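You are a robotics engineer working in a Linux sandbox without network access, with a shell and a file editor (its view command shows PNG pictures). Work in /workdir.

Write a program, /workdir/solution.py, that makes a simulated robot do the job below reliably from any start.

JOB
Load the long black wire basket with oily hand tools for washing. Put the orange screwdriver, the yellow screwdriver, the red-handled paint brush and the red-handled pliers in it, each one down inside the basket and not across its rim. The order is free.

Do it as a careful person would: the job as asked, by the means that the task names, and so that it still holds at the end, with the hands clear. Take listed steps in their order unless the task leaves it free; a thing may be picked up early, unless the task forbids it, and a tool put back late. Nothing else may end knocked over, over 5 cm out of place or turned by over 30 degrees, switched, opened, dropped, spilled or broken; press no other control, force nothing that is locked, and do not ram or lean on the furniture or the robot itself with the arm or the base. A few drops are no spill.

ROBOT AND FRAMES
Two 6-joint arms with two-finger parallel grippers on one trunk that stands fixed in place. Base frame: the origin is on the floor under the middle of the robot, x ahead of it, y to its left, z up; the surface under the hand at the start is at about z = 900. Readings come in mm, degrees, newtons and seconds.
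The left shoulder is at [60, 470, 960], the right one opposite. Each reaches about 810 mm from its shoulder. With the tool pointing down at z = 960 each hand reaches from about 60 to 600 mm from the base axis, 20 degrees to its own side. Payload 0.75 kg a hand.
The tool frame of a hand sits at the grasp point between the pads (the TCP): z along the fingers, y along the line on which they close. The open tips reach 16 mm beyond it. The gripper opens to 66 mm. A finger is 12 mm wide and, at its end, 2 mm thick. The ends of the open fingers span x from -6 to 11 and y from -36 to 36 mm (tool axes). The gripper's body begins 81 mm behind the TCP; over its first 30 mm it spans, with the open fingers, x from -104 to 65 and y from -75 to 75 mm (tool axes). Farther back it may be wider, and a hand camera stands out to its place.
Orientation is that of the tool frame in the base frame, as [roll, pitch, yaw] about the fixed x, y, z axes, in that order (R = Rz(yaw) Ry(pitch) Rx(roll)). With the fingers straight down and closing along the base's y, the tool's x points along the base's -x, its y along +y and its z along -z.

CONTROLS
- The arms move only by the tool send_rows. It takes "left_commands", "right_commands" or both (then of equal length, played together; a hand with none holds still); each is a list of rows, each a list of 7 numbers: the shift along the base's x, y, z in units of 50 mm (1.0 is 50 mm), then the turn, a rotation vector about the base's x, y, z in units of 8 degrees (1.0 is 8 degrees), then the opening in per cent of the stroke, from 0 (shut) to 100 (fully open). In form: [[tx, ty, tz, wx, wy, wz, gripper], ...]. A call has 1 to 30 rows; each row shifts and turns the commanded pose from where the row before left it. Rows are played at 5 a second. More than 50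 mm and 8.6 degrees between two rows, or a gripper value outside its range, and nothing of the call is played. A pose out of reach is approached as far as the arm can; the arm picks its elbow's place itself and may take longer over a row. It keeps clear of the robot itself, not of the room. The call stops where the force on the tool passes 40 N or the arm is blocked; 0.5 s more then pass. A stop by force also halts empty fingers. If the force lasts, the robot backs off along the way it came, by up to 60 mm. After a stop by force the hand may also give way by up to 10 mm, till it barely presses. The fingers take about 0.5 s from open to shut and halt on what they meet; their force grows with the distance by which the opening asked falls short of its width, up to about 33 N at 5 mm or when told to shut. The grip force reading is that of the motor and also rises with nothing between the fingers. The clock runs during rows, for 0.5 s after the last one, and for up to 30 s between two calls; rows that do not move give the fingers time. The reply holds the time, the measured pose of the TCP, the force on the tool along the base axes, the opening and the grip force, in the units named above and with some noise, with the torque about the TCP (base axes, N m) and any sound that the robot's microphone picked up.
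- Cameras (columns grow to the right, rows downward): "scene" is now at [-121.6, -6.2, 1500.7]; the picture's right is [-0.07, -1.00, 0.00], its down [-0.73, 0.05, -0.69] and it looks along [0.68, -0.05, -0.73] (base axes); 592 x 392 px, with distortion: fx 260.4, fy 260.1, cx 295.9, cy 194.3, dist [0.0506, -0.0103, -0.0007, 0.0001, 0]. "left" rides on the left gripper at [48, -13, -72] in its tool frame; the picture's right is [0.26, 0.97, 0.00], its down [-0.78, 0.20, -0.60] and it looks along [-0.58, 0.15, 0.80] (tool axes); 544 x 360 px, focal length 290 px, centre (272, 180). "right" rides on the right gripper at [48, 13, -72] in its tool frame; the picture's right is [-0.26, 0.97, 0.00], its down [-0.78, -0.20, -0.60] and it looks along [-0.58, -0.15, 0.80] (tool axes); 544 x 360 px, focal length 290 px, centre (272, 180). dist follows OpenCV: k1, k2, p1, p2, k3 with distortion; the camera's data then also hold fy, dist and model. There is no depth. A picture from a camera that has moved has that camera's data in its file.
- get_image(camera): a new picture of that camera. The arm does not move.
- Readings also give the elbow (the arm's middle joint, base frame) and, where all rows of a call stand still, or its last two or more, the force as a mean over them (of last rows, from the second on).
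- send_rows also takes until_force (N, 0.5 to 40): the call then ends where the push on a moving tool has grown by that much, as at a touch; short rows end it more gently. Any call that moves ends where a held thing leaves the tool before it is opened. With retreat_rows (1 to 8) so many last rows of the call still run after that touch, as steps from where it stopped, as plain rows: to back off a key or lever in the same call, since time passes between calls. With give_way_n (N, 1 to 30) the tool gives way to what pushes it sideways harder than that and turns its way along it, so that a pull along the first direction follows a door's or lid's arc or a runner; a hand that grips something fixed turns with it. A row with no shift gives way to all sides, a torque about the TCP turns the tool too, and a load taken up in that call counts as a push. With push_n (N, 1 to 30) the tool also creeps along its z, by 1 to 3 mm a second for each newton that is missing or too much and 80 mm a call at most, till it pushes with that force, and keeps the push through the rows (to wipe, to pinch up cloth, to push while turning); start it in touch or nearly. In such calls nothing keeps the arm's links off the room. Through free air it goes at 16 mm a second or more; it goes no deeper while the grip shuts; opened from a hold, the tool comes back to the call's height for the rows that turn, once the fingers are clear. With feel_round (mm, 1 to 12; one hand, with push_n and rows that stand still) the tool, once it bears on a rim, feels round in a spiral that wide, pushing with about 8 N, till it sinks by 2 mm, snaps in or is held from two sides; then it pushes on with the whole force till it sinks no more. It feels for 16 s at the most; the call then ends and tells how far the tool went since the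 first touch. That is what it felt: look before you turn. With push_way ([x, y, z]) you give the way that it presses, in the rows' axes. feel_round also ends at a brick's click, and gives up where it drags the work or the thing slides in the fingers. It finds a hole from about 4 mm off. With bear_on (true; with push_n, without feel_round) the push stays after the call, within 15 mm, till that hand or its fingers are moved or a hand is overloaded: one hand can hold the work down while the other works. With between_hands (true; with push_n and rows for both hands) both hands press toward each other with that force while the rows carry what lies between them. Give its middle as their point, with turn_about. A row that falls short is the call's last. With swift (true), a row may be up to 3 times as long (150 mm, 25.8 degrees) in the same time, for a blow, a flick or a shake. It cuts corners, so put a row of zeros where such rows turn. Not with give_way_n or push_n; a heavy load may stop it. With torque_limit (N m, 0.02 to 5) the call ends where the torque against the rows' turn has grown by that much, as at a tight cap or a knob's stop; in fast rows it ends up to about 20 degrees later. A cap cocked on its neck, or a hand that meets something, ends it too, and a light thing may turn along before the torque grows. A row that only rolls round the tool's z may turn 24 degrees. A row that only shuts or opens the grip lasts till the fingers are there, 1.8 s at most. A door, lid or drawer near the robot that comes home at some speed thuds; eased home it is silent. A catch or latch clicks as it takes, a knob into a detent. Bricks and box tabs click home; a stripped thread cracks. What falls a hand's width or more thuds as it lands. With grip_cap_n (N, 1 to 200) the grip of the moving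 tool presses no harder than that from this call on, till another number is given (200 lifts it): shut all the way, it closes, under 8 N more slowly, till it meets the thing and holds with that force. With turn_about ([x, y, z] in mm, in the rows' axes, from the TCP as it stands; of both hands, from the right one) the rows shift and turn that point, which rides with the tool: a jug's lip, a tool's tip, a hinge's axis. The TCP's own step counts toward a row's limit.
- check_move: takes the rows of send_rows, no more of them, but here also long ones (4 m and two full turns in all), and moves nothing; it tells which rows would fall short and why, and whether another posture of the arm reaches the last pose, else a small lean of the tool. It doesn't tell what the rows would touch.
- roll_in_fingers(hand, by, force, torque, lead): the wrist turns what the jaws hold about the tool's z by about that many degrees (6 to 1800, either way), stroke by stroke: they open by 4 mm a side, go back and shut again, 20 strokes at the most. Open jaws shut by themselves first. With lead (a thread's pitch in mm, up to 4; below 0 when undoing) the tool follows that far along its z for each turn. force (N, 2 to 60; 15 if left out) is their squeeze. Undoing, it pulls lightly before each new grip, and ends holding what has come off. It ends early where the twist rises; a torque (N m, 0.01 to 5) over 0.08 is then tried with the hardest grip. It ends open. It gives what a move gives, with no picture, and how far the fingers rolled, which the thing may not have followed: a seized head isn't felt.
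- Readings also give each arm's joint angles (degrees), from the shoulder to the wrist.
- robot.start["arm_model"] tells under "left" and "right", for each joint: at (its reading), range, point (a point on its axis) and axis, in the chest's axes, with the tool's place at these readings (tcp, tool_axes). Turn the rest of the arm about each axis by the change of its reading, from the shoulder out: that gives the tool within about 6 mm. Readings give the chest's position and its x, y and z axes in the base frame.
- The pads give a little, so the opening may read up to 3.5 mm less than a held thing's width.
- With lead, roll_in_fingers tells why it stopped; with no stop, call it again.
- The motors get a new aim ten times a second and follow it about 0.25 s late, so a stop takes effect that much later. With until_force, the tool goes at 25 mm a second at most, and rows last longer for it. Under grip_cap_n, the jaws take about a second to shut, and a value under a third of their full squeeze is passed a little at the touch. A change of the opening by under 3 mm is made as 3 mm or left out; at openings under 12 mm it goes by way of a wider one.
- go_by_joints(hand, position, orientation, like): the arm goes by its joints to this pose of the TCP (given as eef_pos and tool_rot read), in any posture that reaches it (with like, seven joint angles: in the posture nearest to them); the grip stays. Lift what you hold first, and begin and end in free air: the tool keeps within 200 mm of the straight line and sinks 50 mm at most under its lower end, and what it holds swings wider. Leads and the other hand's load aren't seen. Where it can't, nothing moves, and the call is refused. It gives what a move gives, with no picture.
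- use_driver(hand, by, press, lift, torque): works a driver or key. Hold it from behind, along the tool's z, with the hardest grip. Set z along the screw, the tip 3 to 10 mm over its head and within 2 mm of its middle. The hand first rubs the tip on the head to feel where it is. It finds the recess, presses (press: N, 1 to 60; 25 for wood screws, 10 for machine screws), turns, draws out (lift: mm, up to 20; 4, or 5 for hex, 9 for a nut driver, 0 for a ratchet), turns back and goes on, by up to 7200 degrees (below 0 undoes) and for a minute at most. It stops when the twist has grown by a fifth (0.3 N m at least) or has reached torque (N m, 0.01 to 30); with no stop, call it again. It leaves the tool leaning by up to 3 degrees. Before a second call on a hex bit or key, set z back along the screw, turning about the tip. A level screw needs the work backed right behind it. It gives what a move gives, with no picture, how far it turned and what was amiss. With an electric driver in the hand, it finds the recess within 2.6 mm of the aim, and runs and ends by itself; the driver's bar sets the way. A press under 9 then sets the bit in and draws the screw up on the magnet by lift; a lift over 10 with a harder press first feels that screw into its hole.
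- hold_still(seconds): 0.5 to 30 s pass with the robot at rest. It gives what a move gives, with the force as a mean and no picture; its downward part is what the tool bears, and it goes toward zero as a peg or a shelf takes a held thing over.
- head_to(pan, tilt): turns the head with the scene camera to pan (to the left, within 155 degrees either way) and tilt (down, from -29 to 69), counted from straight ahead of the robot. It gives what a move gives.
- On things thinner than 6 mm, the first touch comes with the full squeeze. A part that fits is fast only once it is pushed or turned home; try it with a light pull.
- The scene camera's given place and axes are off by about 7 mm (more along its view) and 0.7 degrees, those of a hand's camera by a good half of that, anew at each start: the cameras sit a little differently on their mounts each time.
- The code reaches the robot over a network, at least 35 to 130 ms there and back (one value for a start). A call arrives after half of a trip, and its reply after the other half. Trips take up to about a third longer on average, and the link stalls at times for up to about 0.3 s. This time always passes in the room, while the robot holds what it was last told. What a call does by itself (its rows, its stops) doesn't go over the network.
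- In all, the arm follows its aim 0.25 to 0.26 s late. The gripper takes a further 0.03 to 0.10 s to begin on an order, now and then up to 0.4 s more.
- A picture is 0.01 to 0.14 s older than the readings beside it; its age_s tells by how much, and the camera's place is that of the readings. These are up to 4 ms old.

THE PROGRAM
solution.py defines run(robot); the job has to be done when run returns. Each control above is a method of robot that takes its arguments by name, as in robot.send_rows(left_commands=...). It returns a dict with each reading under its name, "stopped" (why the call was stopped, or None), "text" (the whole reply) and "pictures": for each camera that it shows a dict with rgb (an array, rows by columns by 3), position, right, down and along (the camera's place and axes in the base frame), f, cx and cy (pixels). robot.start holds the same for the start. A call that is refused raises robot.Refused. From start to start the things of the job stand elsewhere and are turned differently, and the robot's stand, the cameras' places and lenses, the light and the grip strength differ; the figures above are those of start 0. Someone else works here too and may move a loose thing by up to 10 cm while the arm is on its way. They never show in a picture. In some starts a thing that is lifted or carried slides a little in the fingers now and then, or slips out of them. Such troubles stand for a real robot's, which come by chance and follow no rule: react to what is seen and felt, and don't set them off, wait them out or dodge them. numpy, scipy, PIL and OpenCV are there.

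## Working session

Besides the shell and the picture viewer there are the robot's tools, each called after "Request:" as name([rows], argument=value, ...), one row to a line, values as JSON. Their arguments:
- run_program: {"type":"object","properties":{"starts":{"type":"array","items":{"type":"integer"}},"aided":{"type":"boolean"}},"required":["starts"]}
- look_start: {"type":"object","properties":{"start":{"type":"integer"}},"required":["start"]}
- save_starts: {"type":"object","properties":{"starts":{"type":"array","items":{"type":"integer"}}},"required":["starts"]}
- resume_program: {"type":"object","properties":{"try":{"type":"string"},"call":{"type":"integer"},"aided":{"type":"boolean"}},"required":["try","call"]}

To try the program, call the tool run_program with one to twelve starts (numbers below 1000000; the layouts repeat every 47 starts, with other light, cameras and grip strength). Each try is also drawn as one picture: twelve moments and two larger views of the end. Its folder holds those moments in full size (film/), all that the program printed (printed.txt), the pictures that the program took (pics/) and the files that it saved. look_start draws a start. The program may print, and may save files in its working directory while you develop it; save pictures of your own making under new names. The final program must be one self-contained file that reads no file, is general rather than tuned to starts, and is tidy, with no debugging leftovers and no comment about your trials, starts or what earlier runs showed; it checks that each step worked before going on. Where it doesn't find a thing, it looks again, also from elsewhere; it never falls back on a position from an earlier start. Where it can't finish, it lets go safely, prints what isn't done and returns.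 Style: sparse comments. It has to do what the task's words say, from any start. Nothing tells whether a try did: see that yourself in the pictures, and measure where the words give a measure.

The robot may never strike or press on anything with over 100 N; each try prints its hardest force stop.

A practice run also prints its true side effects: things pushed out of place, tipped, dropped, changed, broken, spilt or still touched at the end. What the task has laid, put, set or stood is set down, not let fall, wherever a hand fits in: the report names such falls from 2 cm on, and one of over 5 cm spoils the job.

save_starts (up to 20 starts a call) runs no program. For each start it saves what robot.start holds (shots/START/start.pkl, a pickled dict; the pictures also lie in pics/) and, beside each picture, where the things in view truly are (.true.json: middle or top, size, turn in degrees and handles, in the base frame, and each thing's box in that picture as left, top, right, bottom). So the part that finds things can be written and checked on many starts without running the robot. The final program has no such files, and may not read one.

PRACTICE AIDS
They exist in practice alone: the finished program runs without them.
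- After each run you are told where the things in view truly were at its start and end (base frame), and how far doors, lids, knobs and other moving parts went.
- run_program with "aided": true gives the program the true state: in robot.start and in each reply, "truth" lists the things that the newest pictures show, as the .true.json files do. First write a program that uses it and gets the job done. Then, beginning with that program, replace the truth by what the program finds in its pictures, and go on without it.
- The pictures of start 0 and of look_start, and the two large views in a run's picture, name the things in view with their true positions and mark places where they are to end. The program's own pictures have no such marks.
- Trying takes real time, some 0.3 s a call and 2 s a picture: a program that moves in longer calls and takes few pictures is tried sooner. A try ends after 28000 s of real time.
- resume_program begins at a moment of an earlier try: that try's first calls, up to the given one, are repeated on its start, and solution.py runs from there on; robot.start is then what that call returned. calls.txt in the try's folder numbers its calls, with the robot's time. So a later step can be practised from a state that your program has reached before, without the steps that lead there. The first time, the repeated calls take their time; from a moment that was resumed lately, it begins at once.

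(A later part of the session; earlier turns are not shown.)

```bash
cd /workdir && wc -l src/*.py dev/devlib.py && cat src/10_base.py src/20_arm.py src/30_view.py
```

```text
   57 src/10_base.py
  188 src/20_arm.py
  118 src/30_view.py
  232 src/40_tools.py
  194 src/50_basket.py
  186 src/60_plan.py
  362 src/70_job.py
   70 dev/devlib.py
 1407 total
"""Loads two screwdrivers, a paint brush and a pair of pliers into the wire basket."""
import itertools
from dataclasses import dataclass, replace

import cv2
import numpy as np
from scipy.ndimage import distance_transform_edt
from scipy.spatial import KDTree
from scipy.spatial.transform import Rotation

# Lengths are in mm, angles in degrees, places in the base frame.
BENCH = 900.
TRAVEL = 1072.  # the hand and its load cross the bench above this height
SIDE = {'left': 1, 'right': -1}
UP = np.array([0., 0., 1.])
DOWN = np.diag([-1., 1., -1.])
STAR = np.vstack([np.eye(3), -np.eye(3)])


def rotation(vector):
    return Rotation.from_rotvec(np.radians(vector)).as_matrix()


def turn_between(a, b):
    return np.degrees(Rotation.from_matrix(b @ a.T).as_rotvec())


def rot_x(angle):
    c, s = np.cos(np.radians(angle)), np.sin(np.radians(angle))
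    return np.array([[1, 0, 0], [0, c, -s], [0, s, c]])


def rot_y(angle):
    c, s = np.cos(np.radians(angle)), np.sin(np.radians(angle))
    return np.array([[c, 0, s], [0, 1, 0], [-s, 0, c]])


def rot_z(angle):
    c, s = np.cos(np.radians(angle)), np.sin(np.radians(angle))
    return np.array([[c, -s, 0], [s, c, 0], [0, 0, 1]])


def wrap(angle):
    return (angle + 180) % 360 - 180


def length(vector):
    return float(np.linalg.norm(vector))


def ramp(x, low, high):
    return np.clip((x - low) / (high - low), 0, 1)


class Trouble(Exception):
    """A step did not work out."""


# ---------------------------------------------------------------- arms

UPPER_ARM, FOREARM, WRIST_TO_TCP, CRANK = 305.9, 300., 199.7, 11.31
JOINT_RANGE = np.array([[-100, -70, 2, -120, 12, -165], [100, 68, 170, 120, 122, 165]])


def shoulder(hand):
    return np.array([60., 470. * SIDE[hand], 960.])


def stretch(hand, p, R):
    return np.linalg.norm(p - R[:, 2] * WRIST_TO_TCP - shoulder(hand), axis=-1)


def within_reach(hand, p, R, limit=586):
    """The pose, drawn level toward the shoulder as far as is needed."""
    d = p - R[:, 2] * WRIST_TO_TCP - shoulder(hand)
    room = np.sqrt(max(limit ** 2 - d[2] ** 2, 1))
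    return p - d * [1, 1, 0] * max(0, 1 - room / np.hypot(d[0], d[1])), R


def hand_points(opening):
    """Points along the edges of the gripper and its cameras, in tool axes."""
    y = opening / 2
    edges = ([(-4, y + 2, 16.5), (-24, y + 28, -40), (-24, y + 28, -81), (-20, 75, -81), (27, 75, -81), (32, y + 28, -81), (32, y + 28, -40), (9, y + 2, 16.5)],
             [(35, 34, -66), (65, 34, -66), (65, 34, -100)], [(-30, 21, -96), (-104, 21, -96), (-104, 21, -135)],
             [(30, 30, -130), (30, 30, -200)], [(-30, 30, -140), (-30, 30, -200)])
    half = np.vstack([np.linspace(a, b, int(length(np.subtract(b, a)) / 14) + 2) for edge in edges for a, b in zip(edge, edge[1:])])
    return np.unique(np.vstack([half, half * [1, -1, 1]]), axis=0)


def forward(hand, q):
    s = -SIDE[hand]
    fore = rot_z(s * q[0]) @ rot_y(q[1] + q[2])
    R = fore @ rot_z(s * q[3]) @ rot_y(q[4]) @ rot_z(s * q[5])
    elbow = shoulder(hand) + rot_z(s * q[0]) @ rot_y(q[1] + CRANK)[:, 2] * UPPER_ARM
    return elbow + fore[:, 2] * FOREARM + R[:, 2] * WRIST_TO_TCP, R


def inverse(hand, p, R):
    s = -SIDE[hand]
    d = p - R[:, 2] * WRIST_TO_TCP - shoulder(hand)
    bend = np.arccos(np.clip((d @ d - UPPER_ARM ** 2 - FOREARM ** 2) / (2 * UPPER_ARM * FOREARM), -1, 1))
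    rise = np.arctan2(np.hypot(d[0], d[1]), d[2]) - np.arctan2(FOREARM * np.sin(bend), UPPER_ARM + FOREARM * np.cos(bend))
    heading, rise, bend = np.degrees([np.arctan2(d[1], d[0]), rise, bend])
    M = (rot_z(heading) @ rot_y(rise + bend)).T @ R
    wrist = np.degrees([s * np.arctan2(M[1, 2], M[0, 2]), np.arccos(np.clip(M[2, 2], -1, 1)), s * np.arctan2(M[2, 1], -M[2, 0])])
    return np.array([s * heading, rise - CRANK, bend + CRANK, *wrist])


def reachable(hand, p, R, limit=592):
    if stretch(hand, p, R) > limit:
        return False
    q = inverse(hand, p, R)
    return bool(np.all(q > JOINT_RANGE[0]) and np.all(q < JOINT_RANGE[1]))


def line(a, b, step, turn=6.):
    (p0, R0), (p1, R1) = a, b
    w = turn_between(R0, R1)
    n = max(1, int(np.ceil(max(length(p1 - p0) / step, length(w) / turn))))
    return [(p0 + (p1 - p0) * k / n, rotation(w * k / n) @ R0) for k in range(1, n + 1)]


class Arm:
    """One arm, commanded ahead of its target by the lag that friction leaves in each joint."""

    def __init__(self, robot, hand):
        self.robot, self.hand = robot, hand
        self.lag = np.array([[-.4, 0., -.26, .2, -.2, -.3], [.05, 1.7, 1., .6, .35, .15]])  # turning forward, backward
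        self.grip = 100.
        self.load = np.zeros((0, 3))
        self.way_out = None
        self.read(robot.start)
        self.command = self.pose

    def read(self, reply):
        get = lambda name: reply[f'{self.hand}_{name}']
        self.p = np.array(get('eef_pos'), float)
        self.R = Rotation.from_euler('xyz', get('tool_rot'), degrees=True).as_matrix()
        self.pose = self.p, self.R
        self.q = inverse(self.hand, *self.pose)
        self.opening = get('opening')

    @property
    def holding(self):
        return len(self.load) > 0 and self.opening > 3.5

    def send(self, poses, **options):
        rows = []
        for pose in poses:
            for p, R in line(self.command, pose, 48, 8.3):
                shift, turn = p - self.command[0], turn_between(self.command[1], R)
                rows.append([*map(float, shift / 50), *map(float, turn / 8), self.grip])
                self.command = p, R
        for i in range(0, len(rows), 30):
            reply = self.robot.send_rows(**{f'{self.hand}_commands': rows[i:i + 30]}, **options)
            self.read(reply)
            if reply['stopped']:
                self.command = self.pose
                raise Trouble(reply['stopped'])

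    def follow(self, path, learn=True, keen=6.):
        q, start = self.q, self.q
        lag = q - inverse(self.hand, *self.command)
        run = np.zeros(6)
        poses = []
        for pose in path:
            step = inverse(self.hand, *pose) - q
            q = q + step
            lag = np.clip(lag - keen * step, *self.lag)
            run = np.where(run * step > 0, run + step, step)
            poses.append(forward(self.hand, q - lag))
        self.send(poses)
        if learn:
            lag = self.q - inverse(self.hand, *self.command)
            moved = (np.abs(run) > 1) | ((self.q - start) * np.sign(run) > .15)
            ahead = np.where(moved & (run > 0), lag, np.minimum(self.lag[0], lag))
            behind = np.where(moved & (run < 0), lag, np.maximum(self.lag[1], lag))
            self.lag = np.array([np.minimum(ahead, behind - .1), behind]).clip(-4, 4)

    def move(self, p, R=None, step=30., within=None):
        target = np.array(p, float), self.R if R is None else R
        self.follow(line(self.pose, target, step))
        for _ in range(3 if within else 0):
            if length(self.p - target[0]) < within:
                break
            self.follow([target], keen=12.)

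    def parts(self):
        """Clouds of points whose hulls hold the hand, the two links and the load."""
        base, wrist = shoulder(self.hand), self.p - self.R[:, 2] * WRIST_TO_TCP
        elbow = base + rot_z(-SIDE[self.hand] * self.q[0]) @ rot_y(self.q[1] + CRANK)[:, 2] * UPPER_ARM
        links = [np.vstack([a + 65 * STAR, b + 65 * STAR]) for a, b in ((base, elbow), (elbow, wrist))]
        return links + [self.p + (points[:, None] + 12 * STAR).reshape(-1, 3) @ self.R.T for points in (hand_points(self.opening), self.load)]

    def lowest(self, p, R):
        return p[2] + (np.vstack([hand_points(self.opening), self.load]) @ R[2]).min()

    def aloft(self, p, R):
        """The pose, raised until the hand and its load are clear of everything on the bench."""
        return within_reach(self.hand, p + UP * max(0, TRAVEL - 4 - self.lowest(p, R)), R, 596)

    def swing(self, p, R):
        """Moves through free air by turning each joint evenly."""
        turns = inverse(self.hand, p, R) - self.q
        at = lambda t: self.aloft(*forward(self.hand, self.q + turns * t))
        coarse = [at(t) for t in np.linspace(0, 1, 21)]
        need = max(max(length(b[0] - a[0]) / 36, length(turn_between(a[1], b[1])) / 7) for a, b in zip(coarse, coarse[1:]))
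        t = np.linspace(0, 1, int(need * 26) + 3)[1:]
        self.follow(line(self.pose, coarse[0], 25) + [at(s) for s in t - np.sin(2 * np.pi * t) / 22])

    def set_opening(self, opening):
        self.grip = float(np.clip(opening / .66, 0, 100))
        self.send([self.command] * 2)

    def let_go(self, opening):
        self.load = self.load[:0]
        self.set_opening(opening)
        self.send([self.command] * 3)

    def back_out(self):
        if self.way_out is not None:
            self.move(*self.way_out, step=15)
            self.way_out = None

    def park(self):
        p, R = np.array([200, 600 * SIDE[self.hand], 1180.]), rot_z(40 * SIDE[self.hand]) @ DOWN
        if length(self.p - p) > 40:
            self.swing(p, R)

    def touch_down(self, p, R, expected):
        """Advances the fingers from p in small steps until they stop sinking; above the expected height it may be friction."""
        stalled = 0
        for z in np.arange(p[2] - 3, expected - 28, -3):
            before = self.pose
            try:
                self.follow([(p + R[:, 2] * (z - p[2]) / R[2, 2], R)], learn=False)
            except Trouble:
                if before[0][2] > expected + 10:
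                    raise
                return self.move(*before, step=6)
            stalled = stalled + 1 if before[0][2] - self.p[2] < 1.2 else 0
            if stalled >= 2 and self.p[2] - z > 4.5 + 6.5 * ramp(self.p[2] - expected, 3, 7):
                return self.follow([self.pose], learn=False)
        raise Trouble('the bench was not felt')


# ---------------------------------------------------------------- pictures

# Outline of one finger as its hand camera sees it, in tool axes; y counts from the pad.
FINGER = np.array([[14.4, 20.7, -21.6], [7.2, .9, 18.], [-2.5, .4, 16.7], [-19.1, 5., -26.6]])


def lookup(image, uv):
    flat = uv.reshape(-1, uv.shape[-2], 2).clip(-50, 5000).astype(np.float32)
    return cv2.remap(image, flat[..., 0], flat[..., 1], cv2.INTER_LINEAR).reshape(uv.shape[:-1])


class View:
    """An undistorted picture with its camera, its log brightness and its colours."""

    def __init__(self, picture):
        self.f, self.centre = picture['f'], np.array([picture['cx'], picture['cy']])
        self.place = np.array(picture['position'], float)
        self.axes = Rotation.from_matrix(np.array([picture['right'], picture['down'], picture['along']], float).T).as_matrix()
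        rgb = np.array(picture['rgb'], np.float32)
        self.free = np.ones(rgb.shape[:2], np.float32)
        self.hand = None  # the pose of the hand that carries the camera
        if 'dist' in picture:
            K = np.array([[self.f, 0, self.centre[0]], [0, picture['fy'], self.centre[1]], [0, 0, 1]])
            square = K.copy()
            square[1, 1] = self.f
            rgb, self.free = (cv2.undistort(a, K, np.array(picture['dist'], float), None, square) for a in (rgb, self.free))
        self.light = np.log(rgb.mean(2) + 25)
        top = rgb.max(2)
        grey = (top > 60) & (top < 235) & (top - rgb.min(2) < .4 * top)
        if grey.sum() > 500:
            rgb /= np.median(rgb[grey] / rgb[grey].mean(1, keepdims=True), 0)
        self.hsv = cv2.cvtColor(cv2.GaussianBlur(rgb, (0, 0), .6), cv2.COLOR_RGB2HSV)

    def pixels_in(self, size, point):
        return int(size * self.f / length(point - self.place)) | 1

    def paint(self, tool, near):
        """How surely each pixel has the colour of the tool's handle, from 0 to 1."""
        h, s, v = self.hsv.transpose(2, 0, 1)
        off = np.maximum(tool.hues[0] - wrap(h), wrap(h) - tool.hues[1])
        sure = (ramp(off, 8, 0) * ramp(s / tool.saturation, .35, .8) * ramp(s * v, 10, 28)).astype(np.float32)
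        return cv2.morphologyEx(sure, cv2.MORPH_CLOSE, np.ones((max(3, self.pixels_in(6, near)),) * 2)) * self.free

    def shifted(self, shift, turn=np.zeros(3), about=np.zeros(3)):
        other = object.__new__(View)
        T = rotation(turn)
        other.__dict__.update(self.__dict__, axes=T @ self.axes, place=about + shift + T @ (self.place - about))
        return other

    def without(self, points, rim=1):
        other = self.shifted(np.zeros(3))
        other.free = self.free.copy()
        other.cover(other.free, points, 0, rim)
        return other

    def project(self, points):
        c = (points - self.place) @ self.axes
        return c[..., :2] / np.maximum(c[..., 2:], 1e-3) * self.f + self.centre

    def sample(self, image, points):
        return lookup(image, self.project(points))

    def cover(self, image, points, value, rim=1):
        """Paints the convex hull of the points into an image."""
        points = points[(points - self.place) @ self.axes[:, 2] > 20]
        if len(points):
            hull = cv2.convexHull(self.project(points).clip(-3000, 3000).astype(np.int32))
            cv2.fillConvexPoly(image, hull, value)
            cv2.polylines(image, [hull], True, value, rim)


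class HandCamera:
    """Takes pictures and finds, from the fingers in them, how the camera sits on its mount."""
    SHIFTS = np.stack(np.meshgrid(*[np.arange(-9, 9.1, .75)] * 2, np.arange(-12, 12.1, 1.5)), -1).reshape(-1, 3)

    def __init__(self, arm):
        self.arm = arm
        view = View(arm.robot.start['pictures'][arm.hand])
        self.place, self.axes = (view.place - arm.p) @ arm.R, arm.R.T @ view.axes
        self.votes = -.02 * (self.SHIFTS ** 2).sum(1)
        self.first = self.study(view, True)

    def fingers(self):
        return [(FINGER + [0, self.arm.opening / 2, 0]) * [1, side, 1] for side in (-1, 1)]

    def pixels(self, view, points, shift):
        c = (points - self.place - shift) @ self.axes
        return c[..., :2] / c[..., 2:] * view.f + view.centre

    def calibrate(self, view):
        light = cv2.GaussianBlur(view.light, (0, 0), 1.)
        for outline in self.fingers():
            inner = self.pixels(view, outline, 0).mean(0)
            for a, b, n in zip(outline, outline[1:], (12, 5, 12)):
                points = a + np.linspace(.1, .9, n)[:, None] * (b - a)
                uv = self.pixels(view, points, 0)
                out = (uv[-1] - uv[0])[::-1] * [1, -1]
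                out *= 1.5 * np.sign(out @ (uv[0] - inner)) / length(out)
                uv = self.pixels(view, points, self.SHIFTS[:, None])
                self.votes += np.clip(lookup(light, uv + out) - lookup(light, uv - out), -.3, .9).sum(1)

    def look(self, empty=True):
        return self.study(View(self.arm.robot.get_image(camera=self.arm.hand)['pictures'][self.arm.hand]), empty)

    def study(self, view, empty):
        if empty:
            self.calibrate(view)
        shift = self.SHIFTS[self.votes.argmax()]
        for outline in self.fingers():
            uv = self.pixels(view, outline, shift)
            wedge = np.array([uv[1] + 6 * (uv[0] - uv[1]), uv[1], uv[2], uv[2] + 6 * (uv[3] - uv[2])]).astype(np.int32)
            cv2.fillPoly(view.free, [wedge], 0)
            cv2.polylines(view.free, [wedge], True, 0, 9)
        R = view.axes @ self.axes.T
        view.hand = view.place - R @ self.place, R
        return view.shifted(R @ shift)
```

```bash
cd /workdir && cat src/40_tools.py src/50_basket.py
```

```text
# ---------------------------------------------------------------- the tools


def symmetric(*profile):
    half = np.array(profile, float)
    return np.vstack([half, half[::-1] * [1, -1]])


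def bent_rod(*profile):
    rod = np.array(profile, float)
    tangent = np.gradient(rod[:, :2], axis=0)
    side = tangent[:, ::-1] * [-1, 1] / np.linalg.norm(tangent, axis=1, keepdims=True) * rod[:, 2:]
    return np.vstack([rod[:, :2] + side, (rod[:, :2] - side)[::-1]])


def outline(polygons, spacing):
    """Evenly spaced points round the polygons, with their outward normals."""
    points, normals = [], []
    for polygon in polygons:
        loop = np.vstack([polygon, polygon[:1]])
        way = np.r_[0, np.cumsum(np.linalg.norm(np.diff(loop, axis=0), axis=1))]
        at = lambda s: np.stack([np.interp(s % way[-1], way, loop[:, i]) for i in range(2)], -1)
        s = np.arange(0, way[-1], spacing)
        tangent = at(s + 1.5) - at(s - 1.5)
        sense = np.sign(cv2.contourArea(polygon.astype(np.float32), True))
        points.append(at(s))
        normals.append(sense * tangent[:, ::-1] * [1, -1] / np.linalg.norm(tangent, axis=1, keepdims=True))
    return tuple(np.pad(np.vstack(a), ((0, 0), (0, 1))) for a in (points, normals))


@dataclass(eq=False)
class Tool:
    """Shape of a tool, with x along it toward its working end and the origin at its neck or pivot."""
    name: str
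    hues: tuple
    saturation: float
    handle: list
    blade: np.ndarray
    height: float  # of its axis over the bench
    roundness: float
    grips: list  # best first: x, y, direction and width of the part to take, and whether the tool can be carried by it
    lean: float  # the most that the fingers may lean across the handle and still hold it firmly
    balance: float  # x of its centre of mass
    roll: float = 4.  # how far it may roll between the fingers
    doubt: float = .08  # how much better a new pose in the hand has to fit than the old one
    slack: float = 21.  # how much wider than the handle the fingers open to take it

    def __post_init__(self):
        self.edge, self.normals = outline(self.handle, 3.)
        (handle, normals), (blade, _) = outline(self.handle, 12.), outline([self.blade], 12.)
        self.balls = np.vstack([handle - .9 * self.roundness * normals, blade])
        self.radii = np.r_[np.full(len(handle), self.roundness), np.full(len(blade), 1.)]
        self.area = sum(cv2.contourArea(p.astype(np.float32)) for p in self.handle)
        self.shells = [(outline([polygon], 12.)[0][:, None] + STAR * size).reshape(-1, 3)
                       for polygon, size in [(p, [3, 3, self.height]) for p in self.handle] + [(self.blade, 7)]]


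PLIERS_GRIP = bent_rod((-36, 19.5, 5.5), (-50, 27, 6), (-65, 34, 6.3), (-80, 38.6, 6.5), (-100, 41.5, 6.5), (-120, 43.7, 6.3), (-138, 45.7, 5.5), (-146, 46.5, 2))
ORANGE = Tool('orange screwdriver', (16, 36), .85,
              [symmetric((-98, 7), (-92, 13), (-84, 15.5), (-30, 15.5), (0, 10.7), (12, 13.5), (26, 14), (34, 11), (36, 5))],
              symmetric((40, 3.5), (158, 3.3)), height=17, roundness=15.5, grips=[(-2, 0, 0, 28, True)], lean=30, balance=0)
YELLOW = Tool('yellow screwdriver', (49, 67), .65,
              [symmetric((-68, 6), (-65, 10.3), (-5, 10.5), (0, 8), (4, 10.5), (14, 10.5), (18, 6))],
              symmetric((24, 2.5), (139, 2.3)), height=12, roundness=10, grips=[(0, 0, 0, 20, True)], lean=15, balance=5, doubt=.3)
BRUSH = Tool('paint brush', (-9, 9), .72,
             [symmetric((-75, 2), (-72, 8.5), (-65, 13.5), (-55, 15.3), (-40, 15.3), (-20, 12.2), (-2, 9.3), (7, 10), (20, 14.7), (35, 20.8), (45, 22.7), (51, 23))],
             symmetric((56, 24.5), (145, 25)), height=9, roundness=4, grips=[(5, 0, 0, 23, True)], lean=5, balance=35)
BRUSH.edge[BRUSH.edge[:, 0] > 50.5, 2] = 7  # the ferrule's border shows on the top face
PLIERS = Tool('pliers', (-9, 9), .65, [PLIERS_GRIP, PLIERS_GRIP * [1, -1]],
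              symmetric((-33, 24), (-6, 9.5), (8, 10), (72, 2)), height=7, roundness=6.5,
              grips=[(-44, -24, 29, 13, True), (-66, 35, -22, 13, True), (-44, 24, -29, 13, True), (2, 0, 0, 20, False)],
              lean=8, balance=-30, roll=16, slack=19)
TOOLS = ORANGE, BRUSH, YELLOW, PLIERS


@dataclass
class Sighting:
    point: np.ndarray
    axes: np.ndarray
    seen: float = 0.  # share of the handle's outline that is in view
    match: float = 0.  # how well that part of it follows a colour edge
    strain: float = 0.
    fill: float = 0.
    score: float = 0.
    level: float = BENCH  # of what it lies on

    @property
    def yaw(self):
        return np.degrees(np.arctan2(self.axes[1, 0], self.axes[0, 0]))

    @property
    def clear(self):
        return self.match > .45 and self.seen > .15

    @property
    def plain(self):
        return self.match > .6 and self.seen > .7 and self.fill > .3

    def points(self, tool):
        return self.point + tool.balls @ self.axes.T

    def middle(self, tool):
        return self.point + self.axes @ tool.edge.mean(0)


def stencil(tool, yaw, cell):
    """Masks of the handle and of a band round it, as seen from above."""
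    polygons = [np.pad(p, ((0, 0), (0, 1))) @ rot_z(yaw).T for p in tool.handle]
    low = np.vstack(polygons).min(0)[:2] - 14
    size = np.ceil((np.vstack(polygons).max(0)[:2] + 14 - low) / cell).astype(int)
    inside = np.zeros(size[::-1] * 4, np.float32)
    cv2.fillPoly(inside, [np.rint((p[:, :2] - low) / cell * 4).astype(np.int32) for p in polygons], 1)
    gap = cv2.distanceTransform((1 - inside).astype(np.uint8), cv2.DIST_L2, 3) * cell / 4
    band = ((gap > 3) & (gap < 13)).astype(np.float32)
    return [cv2.resize(a, tuple(size), interpolation=cv2.INTER_AREA) for a in (inside, band)], low + cell / 2


def candidates(view, tool, paint, low, high, yaws, level, cell=3.):
    xs, ys = (np.arange(low[i] - 150, high[i] + 150, cell) for i in range(2))
    grid = np.stack([*np.meshgrid(xs, ys), np.full((len(ys), len(xs)), level + tool.height)], -1)
    colour, free = view.sample(paint, grid), view.sample(view.free, grid)
    found = []
    for yaw in yaws:
        (inside, band), corner = stencil(tool, yaw, cell)
        table = cv2.matchTemplate(colour, 1.35 * inside - band, cv2.TM_CCORR) - .35 * cv2.matchTemplate(free, inside, cv2.TM_CCORR)
        x, y = xs[:table.shape[1]] - corner[0], ys[:table.shape[0]] - corner[1]
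        table[:, (x < low[0]) | (x > high[0])] = table[(y < low[1]) | (y > high[1])] = -1e9
        j, i = np.unravel_index(table.argmax(), table.shape)
        found.append((table[j, i] / inside.sum(), x[i], y[j], yaw))
    best = []
    for score, x, y, yaw in sorted(found, reverse=True):
        if score > .06 and all(abs(wrap(yaw - b[2])) > 40 for b in best):
            best.append((score, np.array([x, y, level + tool.height]), yaw))
    return best[:4]


def moved(pose, pivot, change):
    """The pose after a shift and a turn in the pivot's axes."""
    T = pivot[1] @ rotation(change[3:]) @ pivot[1].T
    return pivot[0] + pivot[1] @ change[:3] + T @ (pose[0] - pivot[0]), T @ pose[1]


def silhouette(view, tool, pose):
    X, n = pose[0] + tool.edge @ pose[1].T, tool.normals @ pose[1].T
    sight = (X - view.place) / np.linalg.norm(X - view.place, axis=1, keepdims=True)
    rim = n - sight * (n * sight).sum(1, keepdims=True)
    rim /= np.linalg.norm(rim, axis=1, keepdims=True)
    return X + tool.roundness * (rim - n), rim


def contrast(view, paint, points, across):
    """Fall of the colour across each of the points, and whether both sides are in view."""
    uv = view.project(np.array([points - across, points + across]))
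    seen = lookup(view.free, uv).min(0) > .99
    return -np.diff(lookup(paint, uv), axis=0)[0] * seen, seen


def fit_outline(view, tool, paint, pose, pivot, spread, start=np.zeros(6)):
    """Pulls the handle's outline onto the colour edge, by shifts and turns in the pivot's axes."""
    rim = lambda change: silhouette(view, tool, moved(pose, pivot, change))
    state, weight = np.array(start, float), np.array(spread, float) ** -2
    pixel = length(pose[0] - view.place) / view.f
    for reach in (7, 5, 4, 3, 2, 1.5):
        X, n = rim(state)
        d = np.linspace(-1, 1, 25) * max(reach, 1.5 * pixel)
        gap = max(1.2 * pixel, .8)
        step, _ = contrast(view, paint, X[:, None] + d[:, None] * n[:, None], gap * n[:, None])
        peak = np.maximum(step - .7 * step.max(1, keepdims=True), 0) * np.exp(-(d / d[-1]) ** 2)
        miss = (peak * d).sum(1) / (peak.sum(1) + 1e-6)
        J = np.stack([((rim(state + e * .1)[0] - X) * n).sum(1) * 10 for e in np.eye(6)], 1)
        w = ramp(step.max(1), .15, .5) / (1 + (miss / (.5 * d[-1])) ** 2) / (2 * gap) ** 2
        state += np.linalg.solve(J.T * w @ J + np.diag(weight), J.T @ (w * miss) - weight * state)

    X, n = rim(state)
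    step, seen = contrast(view, paint, X, max(3., 1.3 * pixel) * n)
    return Sighting(*moved(pose, pivot, state), seen.mean(), step.sum() / max(seen.sum(), 1), weight @ state ** 2)


def blade_evidence(view, tool, sighting):
    """Contrast along the bare part, which tells the tool's two ends apart."""
    points, normals = outline([tool.blade], 3.)
    quarters = [(side * normals[:, 1] > .7) & (half * (points[:, 0] - points[:, 0].mean()) > 0) for side in (-1, 1) for half in (-1, 1)]
    gap = max(2., length(sighting.point - view.place) / view.f)
    best = -1
    for yaw, aside in itertools.product(np.arange(-6, 6.1), (-2, 0, 2)):
        X = sighting.point + (points + [0, aside, 0] + np.array([-gap, gap])[:, None, None] * normals) @ (sighting.axes @ rot_z(yaw)).T
        seen = view.sample(view.free, X).min(0) > .99
        step = np.clip(np.diff(view.sample(view.light, X), axis=0)[0], -.25, .25) * seen
        best = max(best, (sum(abs(step[q].sum()) for q in quarters) / .25 - .4 * seen.sum()) / max(seen.sum(), 20))
    return best


def find_tool(view, tool, low, high, yaws=range(0, 360, 6), level=BENCH, guess=None):
    """The best sighting of the tool lying level with its origin between two corners, or None."""
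    paint = view.paint(tool, np.r_[(low + high) / 2, level])
    rise, slope = (4., 3.) if view.hand else (1., .3)
    leads = candidates(view, tool, paint, low, high, yaws, level)
    if guess and leads:
        leads.append((leads[0][0], guess.point, guess.yaw))
    found = []
    for fill, point, yaw in leads:
        s = fit_outline(view, tool, paint, (point, rot_z(yaw)), (point, np.eye(3)), (30, 30, rise, slope, slope, 20))
        s.fill, s.level = fill, level
        s.score = fill + s.seen ** .5 * (s.match - .25) + .5 * blade_evidence(view, tool, s) - .005 * s.strain
        found.append(s)
    return max(found, key=lambda s: s.score, default=None)


def find_in_hand(view, tool, pose, way):
    """The best sighting of the held tool, which may have slid, swung or rolled from that pose; way is that of the gripped part."""
    tcp, R = view.hand
    paint = view.paint(tool, tcp)
    along = pose[1] @ rot_z(way)[:, 0]
    across = np.cross(along, R[:, 1])
    across /= length(across)
    pivot = tcp, np.array([along, np.cross(across, along), across]).T
    spread = np.array([10, 2, 4, tool.roll, 16, 3])
    merit = lambda seen, match, strain: seen ** .5 * (match - .3) - .006 * strain

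    slides = np.array(list(itertools.product(range(-30, 31, 6), [0], (-5, 0, 5))))
    starts = []
    for roll, swing in itertools.product(np.arange(-2.5, 2.6, .5) * tool.roll if tool.roll > 8 else [0], range(-60, 61, 6)):
        changes = np.c_[slides, np.tile([roll, swing, 0], (len(slides), 1))]
        X, n = silhouette(view, tool, moved(pose, pivot, np.array([0, 0, 0, roll, swing, 0])))
        step, seen = contrast(view, paint, X + (slides @ pivot[1].T)[:, None], 4.5 * n)
        merits = merit(seen.mean(1), step.sum(1) / np.maximum(seen.sum(1), 1), ((changes / spread) ** 2).sum(1))
        starts.append((merits.max(), changes[merits.argmax()]))
    starts.sort(key=lambda start: -start[0])
    found = [fit_outline(view, tool, paint, pose, pivot, spread, change) for _, change in starts[:6]]
    stayed = fit_outline(view, tool, paint, pose, pivot, spread / 3)
    return max(found + [stayed], key=lambda s: merit(s.seen, s.match, s.strain) + tool.doubt * (s is stayed and s.match > .35))

# ---------------------------------------------------------------- the basket

HALF_WIDTH, HALF_LENGTH, RIM, FLOOR = 48.5, 183., 1033., 902.  # to the middle of its wires


@dataclass
class Basket:
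    centre: np.ndarray
    yaw: float
    score: float = 0.

    @property
    def axes(self):
        return rot_z(self.yaw)

    def local(self, points):
        return (points - self.centre) @ self.axes

    def corners(self, margin=0., heights=(FLOOR, RIM)):
        box = itertools.product((-HALF_WIDTH - margin, HALF_WIDTH + margin), (-HALF_LENGTH - margin, HALF_LENGTH + margin), heights)
        return self.centre + np.array(list(box)) @ self.axes.T

    def wires(self):
        """Middle, direction, crosswise direction, half length and thickness of the long and then the short frame wires."""
        x, y, _ = self.axes.T
        return [(self.centre + side * out * across + z * UP, along, across, half, thickness)
                for along, across, half, out in ((y, x, HALF_LENGTH, HALF_WIDTH), (x, y, HALF_WIDTH, HALF_LENGTH))
                for z, thickness in ((RIM, 5.), (FLOOR, 3.5)) for side in (-1, 1)]

    def encloses(self, points, margin=0.):
        local = np.abs(self.local(points))
        return (local[..., 0] < HALF_WIDTH + margin) & (local[..., 1] < HALF_LENGTH + margin)

    def grid(self, z, across, along, margin=0.):
        xs, ys = (np.linspace(-half - margin, half + margin, n) for half, n in ((HALF_WIDTH, across), (HALF_LENGTH, along)))
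        return self.centre + np.array(list(itertools.product(xs, ys, [z]))) @ self.axes.T

    def clearance(self, points):
        """Least distance of the points from the box round the basket and from the hooks at its ends; below 0 inside."""
        boxes = np.array([[HALF_WIDTH + 3, HALF_LENGTH + 3, RIM + 4], [18, HALF_LENGTH + 36, RIM + 13]])
        beyond = np.abs(self.local(points))[:, None] - boxes
        return (np.linalg.norm(np.maximum(beyond, 0), axis=-1) + np.minimum(beyond.max(-1), 0)).min()


def find_basket(view, last=None):
    """Finds the dark box that the mesh makes in the scene picture; gives back the last find unless it has clearly moved."""
    W, L = HALF_WIDTH + 2, HALF_LENGTH + 2
    hull = np.array([[-W, -L, FLOOR], [-W, L, FLOOR], [-W, L, RIM], [W, L, RIM + 2], [W, -L, RIM + 2], [-W, -L, RIM], [-W, -L, FLOOR]])
    counts = (20, 8, 6, 16, 6, 8)
    points = np.vstack([a + np.linspace(.06, .94, n)[:, None] * (b - a) for a, b, n in zip(hull, hull[1:], counts)])
    along = np.repeat(np.diff(hull, axis=0), counts, 0)

    def best_of(xs, ys, yaws, gap):
        light = cv2.GaussianBlur(view.light, (0, 0), gap / 2)
        centres = np.stack(np.meshgrid(xs, ys, [0.]), -1).reshape(-1, 1, 3)
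        best = None
        for yaw in yaws:
            X = centres + points @ rot_z(yaw).T
            uv = view.project(X)
            out = (view.project(X + .01 * along @ rot_z(yaw).T) - uv)[..., ::-1] * [1, -1]
            out *= gap / np.linalg.norm(out, axis=-1, keepdims=True)
            step = np.clip(lookup(light, uv + out) - lookup(light, uv - .7 * out), -.3, .45)
            score = (step * (lookup(view.free, uv + out) > .99)).mean(1) / .45
            if best is None or score.max() > best.score:
                best = Basket(centres[score.argmax(), 0], yaw, score.max())
        return best

    centre, span = (np.array([500, -40]), (220, 300)) if last is None else (last.centre, (130, 130))
    best = best_of(*(centre[i] + np.arange(-span[i], span[i], 9.) for i in range(2)), np.arange(-30, 31, 3.), 3.)
    for step, gap in ((2.5, 2.), (1., 1.5)):
        near = np.arange(-5, 6) * step
        best = best_of(best.centre[0] + near, best.centre[1] + near, best.yaw + near * .3, gap)
    if last is not None:
        stayed = best_of(last.centre[0] + 2 * near / 5, last.centre[1] + 2 * near / 5, [last.yaw], 1.5)
        if stayed.score > .75 * best.score or best.score < .25:
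            return last
    return best


def dark_lines(view, wire, reach, slope, keep):
    """Dark lines that run near a frame wire, each as its strength and two of its pixels."""
    middle, along, across, half, thickness = wire
    t = np.linspace(-half, half, 241)
    t = t[view.sample(view.free, middle + t[:, None] * along + np.linspace(-reach, reach, 9)[:, None, None] * across).max(0) > .5]
    if len(t) < 12:
        return []
    ends = middle + np.outer(t[[0, -1]], along)
    depth, s = (ends - view.place) @ view.axes[:, 2], np.linspace(0, 1, 100)
    t = t[0] + (t[-1] - t[0]) * s * depth[0] / (s * depth[0] + (1 - s) * depth[1])
    points = middle + t[:, None] * along
    pixel = np.linalg.norm(points - view.place, axis=1) / view.f
    sight = view.place - middle - along * (along @ (view.place - middle))
    slant = length(sight) / max(abs(sight[2]), 1)
    d = np.arange(-reach - slope * half, reach + slope * half, .5)
    at = lambda image, offset: view.sample(image, points[:, None] + (d + slant * offset[:, None])[..., None] * across)
    outer, inner = thickness / 2 + 1.2 * pixel, np.maximum(thickness / 2 - 1.2 * pixel, 0)
    dip = sum(np.clip(at(view.light, side * outer) - at(view.light, side * inner), -.5, .5) for side in (-1, 1))
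    dip *= (at(view.free, outer) > .99) & (at(view.free, -outer) > .99)

    pivot, slopes = np.median(t), np.arange(-slope, slope + 1e-6, 1.2 / (t[-1] - t[0]))
    columns = np.arange(len(d)) + np.rint(2 * np.outer(slopes, t - pivot)).astype(int)[..., None]
    lines = dip[np.arange(100)[:, None], columns.clip(0, len(d) - 1)]
    table = lines.mean(1) * length(np.diff(view.project(ends), axis=0)) * (np.abs(d) <= reach)
    found = []
    while len(found) < keep and table.max() > 6:
        i, j = np.unravel_index(table.argmax(), table.shape)
        total = np.cumsum(lines[i, :, j].clip(0))
        span = t[np.searchsorted(total, total[-1] * np.array([.12, .88]))]
        found.append((table[i, j], view.project(middle + np.outer(span, along) + np.outer(d[j] + slopes[i] * (span - pivot), across))))
        table[:, np.abs(d - d[j]) < 2.5] = 0
    return found


def same_line(a, b):
    if a is None or b is None:
        return False
    normal = (a[1] - a[0])[::-1] * [1, -1]
    return abs((b - a[0]).mean(0) @ normal) < 6 * length(normal)


def fit_to_basket(view, basket, prior, spread, search):
    """Shift and turn about the TCP that put the frame wires on dark lines, and the strength of each wire's line."""
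    def misfit(view, wire, uv):
        n = np.cross(wire[0] - view.place, wire[1]) @ view.axes
        return np.c_[uv - view.centre, np.full(2, view.f)] @ n / np.hypot(n[0], n[1])

    fix = prior.copy()
    for count, reach, slope, keep, noise in ((4, search, .22, 6, 2.5), (4, 8, .04, 3, 1.5), (8, 5, .03, 1, 1.2)):
        here, *nudged = (view.shifted(f[:3], f[3:], view.hand[0]) for f in fix + np.vstack([np.zeros(6), .1 * np.eye(6)]))
        choices = []
        for i, wire in enumerate(basket.wires()[:count]):
            lines = [(0., np.zeros((6, 6)), np.zeros(6), 0., None)]
            for strength, uv in dark_lines(here, wire, reach * (1 if i < 4 else 4), slope, keep):
                r = misfit(here, wire, uv) / noise
                J = np.array([misfit(v, wire, uv) / noise - r for v in nudged]).T * 10
                lines.append((strength, J.T @ J, J.T @ r, r @ r, uv))
            choices.append(lines)
        mixes = np.array(list(itertools.product(*[range(len(c)) for c in choices])))
        strength, H, g, rest = (sum(np.array([line[k] for line in c])[mixes[:, i]] for i, c in enumerate(choices)) for k in range(4))
        for rim in (0, 1):
            twice = np.array([[same_line(a[4], b[4]) for b in choices[rim + 2]] for a in choices[rim]])
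            strength[twice[mixes[:, rim], mixes[:, rim + 2]]] = -np.inf
        g = g + (fix - prior) / spread ** 2
        steps = -np.linalg.solve(H + np.diag(spread ** -2.), g[..., None])[..., 0]
        best = np.argmax(strength - 3 * (rest + (g * steps).sum(1)))
        fix = fix + steps[best]
    return fix, np.array([c[k][0] for c, k in zip(choices, mixes[best])])


def bench_grid(xs, ys):
    return np.stack(np.broadcast_arrays(xs[:, None], ys, BENCH), -1)


def bench_edge(view):
    """The x at which the bench's light top begins."""
    xs = np.arange(150, 450, 3.)
    light = np.median(view.sample(view.light, bench_grid(xs, np.arange(-400, 401, 10.))), 1)
    return xs[2 + np.argmax(light[4:] - light[:-4])]


def litter(view):
    """Places on the bench where the scene picture shows some small thing."""
    light, kernel = cv2.GaussianBlur(view.light, (0, 0), .7), np.ones((7, 7))
    marks = np.maximum(cv2.morphologyEx(light, cv2.MORPH_BLACKHAT, kernel), .8 * cv2.morphologyEx(light, cv2.MORPH_TOPHAT, kernel))
    grid = bench_grid(np.arange(bench_edge(view) + 40, 850, 6.), np.arange(-750, 750, 6.))
    return grid[view.sample(cv2.dilate(marks * view.free, np.ones((2, 2))), grid) > .19]


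class Clutter:
    """Space over the bench that no picture has shown to be empty."""
    LOW, HIGH, CELL = np.array([320, -860, 910]), np.array([900, 860, 1051]), 10

    def __init__(self):
        self.cells = np.stack(np.meshgrid(*[np.arange(a, b, self.CELL) for a, b in zip(self.LOW, self.HIGH)], indexing='ij'), -1)
        self.full = np.ones(self.cells.shape[:3], bool)

    def carve(self, view, known):
        """Clears what lies in front of plain bench, or of the known things."""
        edges = cv2.morphologyEx(cv2.GaussianBlur(view.light, (0, 0), .8), cv2.MORPH_GRADIENT, np.ones((3, 3)))
        busy = np.max([ramp(edges, .1, .25), ramp(view.hsv[..., 1], .3, .45), ramp(view.hsv[..., 2], 45, 30)], 0).astype(np.float32)
        size = int(30 * view.f / (view.place[2] - BENCH) * .6) | 1
        for points in known:
            view.cover(busy, points, 0, size)
        plain = (cv2.blur(busy, (size, size)) < .45) * view.free
        self.full &= view.sample(plain, self.cells) < .5
        standing = np.logical_and.accumulate(self.full, 2) & self.full[..., :8].all(2, keepdims=True)
        overhang = distance_transform_edt(~standing, (self.CELL, self.CELL, 2 * self.CELL)) < 55
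        self.room = distance_transform_edt(~(self.full & overhang & (self.cells[..., 2] > BENCH + 35)), self.CELL)

    def clearance(self, points):
        index = np.rint((points - self.LOW) / self.CELL).astype(int)
        inside = index.clip(0, np.array(self.full.shape) - 1)
        return np.hypot(self.room[tuple(inside.T)], np.linalg.norm(index - inside, axis=1) * self.CELL)
```

```bash
cd /workdir && cat src/60_plan.py
```

```text
# ---------------------------------------------------------------- planning

RELEASE = 9.  # how much wider than the handle the fingers open to let it go


@dataclass
class Hold:
    """A way to hold a tool: the hand's place and axes in the tool's frame."""
    hand: str
    tool: Tool
    grip: tuple
    place: np.ndarray
    axes: np.ndarray
    width: float
    effort: float
    firm: bool  # if not, it only serves to shift the tool on the bench

    def pose(self, sighting):
        axes = rot_z(sighting.yaw)
        return sighting.point + axes @ self.place, axes @ self.axes

    def above(self, sighting, height):
        """The hand's pose so much above the grip: drawn back along its fingers and, higher up, to where its camera sees more."""
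        p, R = self.pose(sighting)
        way = R[:, 2] * height / R[2, 2] + R[:, 0] * [1, 1, 0] * 50 * ramp(height, 60, 165)
        return within_reach(self.hand, p + way, R, 598 if height < 20 else 590)

    def lifted(self, pose, height):
        """The pose raised as nearly straight up as the pads allow."""
        p, R = pose
        way = UP - R[:, 1] * R[2, 1]
        return within_reach(self.hand, p + way * height / way[2], R, 592)

    def load(self):
        return (self.tool.balls - self.place) @ self.axes

    def like(self, other):
        return self.hand == other.hand and length(self.place - other.place) < 11 and length(turn_between(self.axes, other.axes)) < 14


@dataclass
class Drop:
    cost: float
    hover: tuple
    release: tuple


def holds(hand, tool):
    leans = [*np.linspace(-1, 1, 5) * tool.lean] + [lean for lean in (-28, -16, 16, 28) if abs(lean) > tool.lean + 4]
    for (rank, grip), flip, tilt, lean in itertools.product(enumerate(tool.grips), (0, 180), range(-33, 45, 11), leans):
        x, y, way, width, firm = grip
        axes = rot_z(way + flip) @ rot_x(lean) @ rot_y(-tilt) @ DOWN
        width *= 1 + .4 * abs(axes[2, 1])
        lowest = (hand_points(width + tool.slack) @ axes[2]).min()
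        aim = np.array([x, y, 0]) - 2.5 * axes[:, 0]
        place = aim + axes[:, 2] * (-tool.height - lowest - aim[2]) / axes[2, 2]
        firm = firm and abs(lean) <= tool.lean and tilt < 40
        effort = (tilt / 9) ** 2 + 3 * max(0, tilt - 22) + (70 * (rank + abs(lean / tool.lean) ** 1.3) if firm else 320 + 2 * abs(lean) + 10 * rank)
        yield Hold(hand, tool, grip, place, axes, width, effort, firm)


def pick_cost(hold, sighting, basket, clutter):
    p, R = hold.pose(sighting)
    if not reachable(hold.hand, p, R, 597) or not all(reachable(hold.hand, *hold.above(sighting, h), 597) for h in (45, 165)):
        return np.inf
    out_of_view = (sighting.middle(hold.tool) - hold.above(sighting, 165)[0]) @ R[:, 0]
    cost = hold.effort + max(0, stretch(hold.hand, p, R) - 560) ** 2 / 20 + 2 * np.clip(out_of_view, 0, 50)
    down, up = [hold.above(sighting, h) for h in (0, 30, 60, 90, 120)], [hold.lifted((p, R), h) for h in (60, 90, 120)]
    body, load = (np.vstack([p + points @ R.T for p, R in path]) for points, path in ((hand_points(hold.width + hold.tool.slack), down + up), (hold.load(), up)))
    crowding = ramp(clutter.clearance(np.vstack([body, load])), 45, 0) ** 2
    gap = basket.clearance(body)
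    return cost + 100 * crowding.max() + 4 * crowding.sum() + max(0, 22 - gap) ** 2 / 2 + 40 * max(0, 8 - gap)


def ground(points, side, end):
    """Height of the basket under points given in its own frame, with margins to its walls."""
    x, y = np.abs(points[..., 0]), np.abs(points[..., 1])
    inside = (x < HALF_WIDTH - 2.5 - side) & (y < HALF_LENGTH - 2.5 - end)
    hook = (x < 28) & (y > HALF_LENGTH - 2.5 - end)
    return np.where(inside, FLOOR + 20, np.where(hook, RIM + 20, RIM + 10))


def plan_drop(hold, basket):
    """The best way to bring the tool low into the basket with the hand clear of its rim, or None."""
    tool, hand = hold.tool, hold.hand
    body = hold.place + hand_points(hold.width + RELEASE) @ hold.axes.T
    slants = np.array([[0, SIDE[hand] * s, 1] for s in (0, .6, 1.2)])
    heights = np.arange(0, 121, 20.)
    found = []
    for heading, pitch, roll in itertools.product((90, -90), range(-40, 41, 10), range(-60, 61, 10)):
        A = rot_z(heading) @ rot_y(pitch) @ rot_x(roll)
        R = basket.axes @ A @ hold.axes
        balls = tool.balls @ A.T
        low, high = (balls - tool.radii[:, None]).min(0), (balls + tool.radii[:, None]).max(0)
        margin = HALF_WIDTH - 2.5 - (high[0] - low[0]) / 2
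        if margin < 4 or R[2, 2] > -.45 or not reachable(hand, *within_reach(hand, basket.centre + RIM * UP, R)):
            continue
        xs = np.unique(np.array([0, np.sign(R[0, 2]) * max(0, margin - 20)])) - (low[0] + high[0]) / 2
        ys = np.linspace(-HALF_LENGTH + 30 - low[1], HALF_LENGTH - 30 - high[1], 4)
        spots, ways = (np.array(a) for a in zip(*itertools.product([(x, y, 0) for x in xs for y in ys], slants)))
        path = spots[:, None, None] + (ways[:, None] * heights[:, None])[:, :, None]
        hand_at, tool_at = path + body @ A.T, path + balls
        z = np.maximum((ground(hand_at, 4, 14) - hand_at[..., 2]).max((1, 2)), (ground(tool_at, 0, 22) + tool.radii - tool_at[..., 2]).max((1, 2)))
        rise = np.maximum(TRAVEL - z - min(low[2], (body @ A[2]).min()), 10)
        release = basket.centre + (spots + z[:, None] * UP + A @ hold.place) @ basket.axes.T
        hover = release + rise[:, None] * ways @ basket.axes.T
        strain = np.maximum(stretch(hand, release, R), stretch(hand, hover, R))
        by_wall = np.where(np.abs(spots[:, :1] + balls[:, 0]) > 27, balls[:, 2] + tool.radii, -999).max(1)
        foot = balls[:, 2].argmin()
        overrun = np.abs(spots[:, 1:2] + balls[foot, 1] + np.sign(A[1, 0]) * (tool.balls[:, 0] - tool.balls[foot, 0])).max(1) - HALF_LENGTH + 15
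        cost = (2 * np.maximum(overrun, 0) + z + tool.balance * A[2, 0] - FLOOR + .7 * (z + low[2] - FLOOR) + 2 * np.maximum(0, z + by_wall - RIM + 15)
                + .5 * max(0, 18 - margin) ** 2 + np.maximum(0, strain - 560) ** 2 / 25 + 20 * (1 + R[2, 2]) + 4 * np.abs(ways[:, 1]))
        found += [Drop(cost[i], (hover[i], R), (release[i], R)) for i in np.flatnonzero((strain < 588) & (z + low[2] < RIM - 25))]
    found.sort(key=lambda drop: drop.cost)
    return next((drop for drop in found if reachable(hand, *drop.hover) and reachable(hand, *drop.release)), None)


def plan_pick(tool, sighting, basket, clutter, failed=()):
    mistrust = lambda hold: sum(60 * hold.like(other) + 30 * (hold.grip == other.grip) for other in failed)
    options = [(pick_cost(hold, sighting, basket, clutter) + mistrust(hold), hold) for hand in SIDE for hold in holds(hand, tool)]
    options.sort(key=lambda option: option[0])
    best, chosen = np.inf, None
    for cost, hold in options[:24]:
        if cost + 100 < best:
            drop = hold.firm and plan_drop(hold, basket)
            total = cost + (min(drop.cost, 400) if drop else 400 if hold.firm else 150)
            if total < best:
                best, chosen = total, hold
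    return chosen


def plan_relay(hold, origin, basket, clutter, others, edge):
    """A free place on the bench for the held tool, from which it can be taken well into the basket."""
    tool, taken = hold.tool, KDTree(np.vstack([basket.corners(heights=[RIM]), *others]))

    def awkwardness(spot):
        points = spot.points(tool)
        local = basket.local(points)
        hidden = (local[:, 0] > 0) & (np.abs(local[:, 1]) < HALF_LENGTH + 90)
        gap = taken.query(points)[0].min()
        cramped = np.maximum(0, [30 - basket.clearance(points), 45 - gap, edge + 50 - points[:, 0].min()])
        return 150 * hidden.mean() + 12 * cramped.sum() + max(0, 90 - gap)

    def shifted(far, way, turn):
        return Sighting(origin.point + far * rot_z(way)[:, 0], rot_z(origin.yaw + turn))

    ranges, turns, shares = (range(0, 401, 50), range(0, 360, 30), [1]) if hold.firm else ((40, 75, 110), (-30, 0, 30), (.35, .7, 1))
    options = []
    for far, way, turn in itertools.product(ranges, range(0, 360, 20), turns):
        path = [shifted(far * share, way, turn * share) for share in shares]
        if (far or not way) and reachable(hold.hand, *hold.pose(path[-1])):
            options.append((.15 * far + sum(map(awkwardness, path)), path))
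    takers = [(taker, drop.cost) for hand in SIDE for taker in holds(hand, tool) if taker.effort < 7 and (drop := plan_drop(taker, basket))]
    best, chosen = np.inf, origin
    for cost, path in sorted(options, key=lambda option: option[0]):
        if takers and cost + min(drop for _, drop in takers) < best:
            cost += min(pick_cost(taker, path[-1], basket, clutter) + drop for taker, drop in takers)
            if cost < best:
                cost += .5 * max(pick_cost(hold, spot, basket, clutter) for spot in path)
                best, chosen = min((best, chosen), (cost, path[-1]), key=lambda option: option[0])
    return chosen


def plan_look(camera, points, basket):
    """Share of the points that the hand's camera can see at best, and the pose for it."""
    hand, view = camera.arm.hand, camera.first
    free = cv2.erode(view.free, np.ones((41, 41)), borderValue=0)
    middle = points.mean(0) * [1, 1, 0]
    heading = np.degrees(np.arctan2(*(middle - shoulder(hand))[1::-1]))
    spots = middle + np.array(list(itertools.product(range(-150, 31, 30), range(-240, 241, 40), TRAVEL + np.array([30, 70, 110]))))
    found = []
    for tilt, roll in itertools.product((0, 15, 30, 45), range(-150, 151, 20)):
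        R = rot_z(heading) @ rot_y(-tilt) @ DOWN @ rot_z(roll)
        places = spots[(stretch(hand, spots, R) < 580) & (spots[:, 2] + (hand_points(66) @ R[2]).min() > TRAVEL)]
        if len(places):
            rays = points - (places + R @ camera.place)[:, None]
            c = rays @ R @ camera.axes
            seen = lookup(free, c[..., :2] / np.maximum(c[..., 2:], 1) * view.f + view.centre)
            for z in (970, RIM):
                seen *= basket.encloses(points + rays * (np.maximum(z - points[:, 2], 0) / rays[..., 2])[..., None]) == basket.encloses(points)
            found += zip(seen.mean(1) - np.linalg.norm(rays, axis=2).mean(1) / 2000, places, itertools.repeat(R))
    found.sort(key=lambda option: -option[0])
    return next(((share, (p, R)) for share, p, R in found if reachable(hand, p, R)), (-1, None))
```

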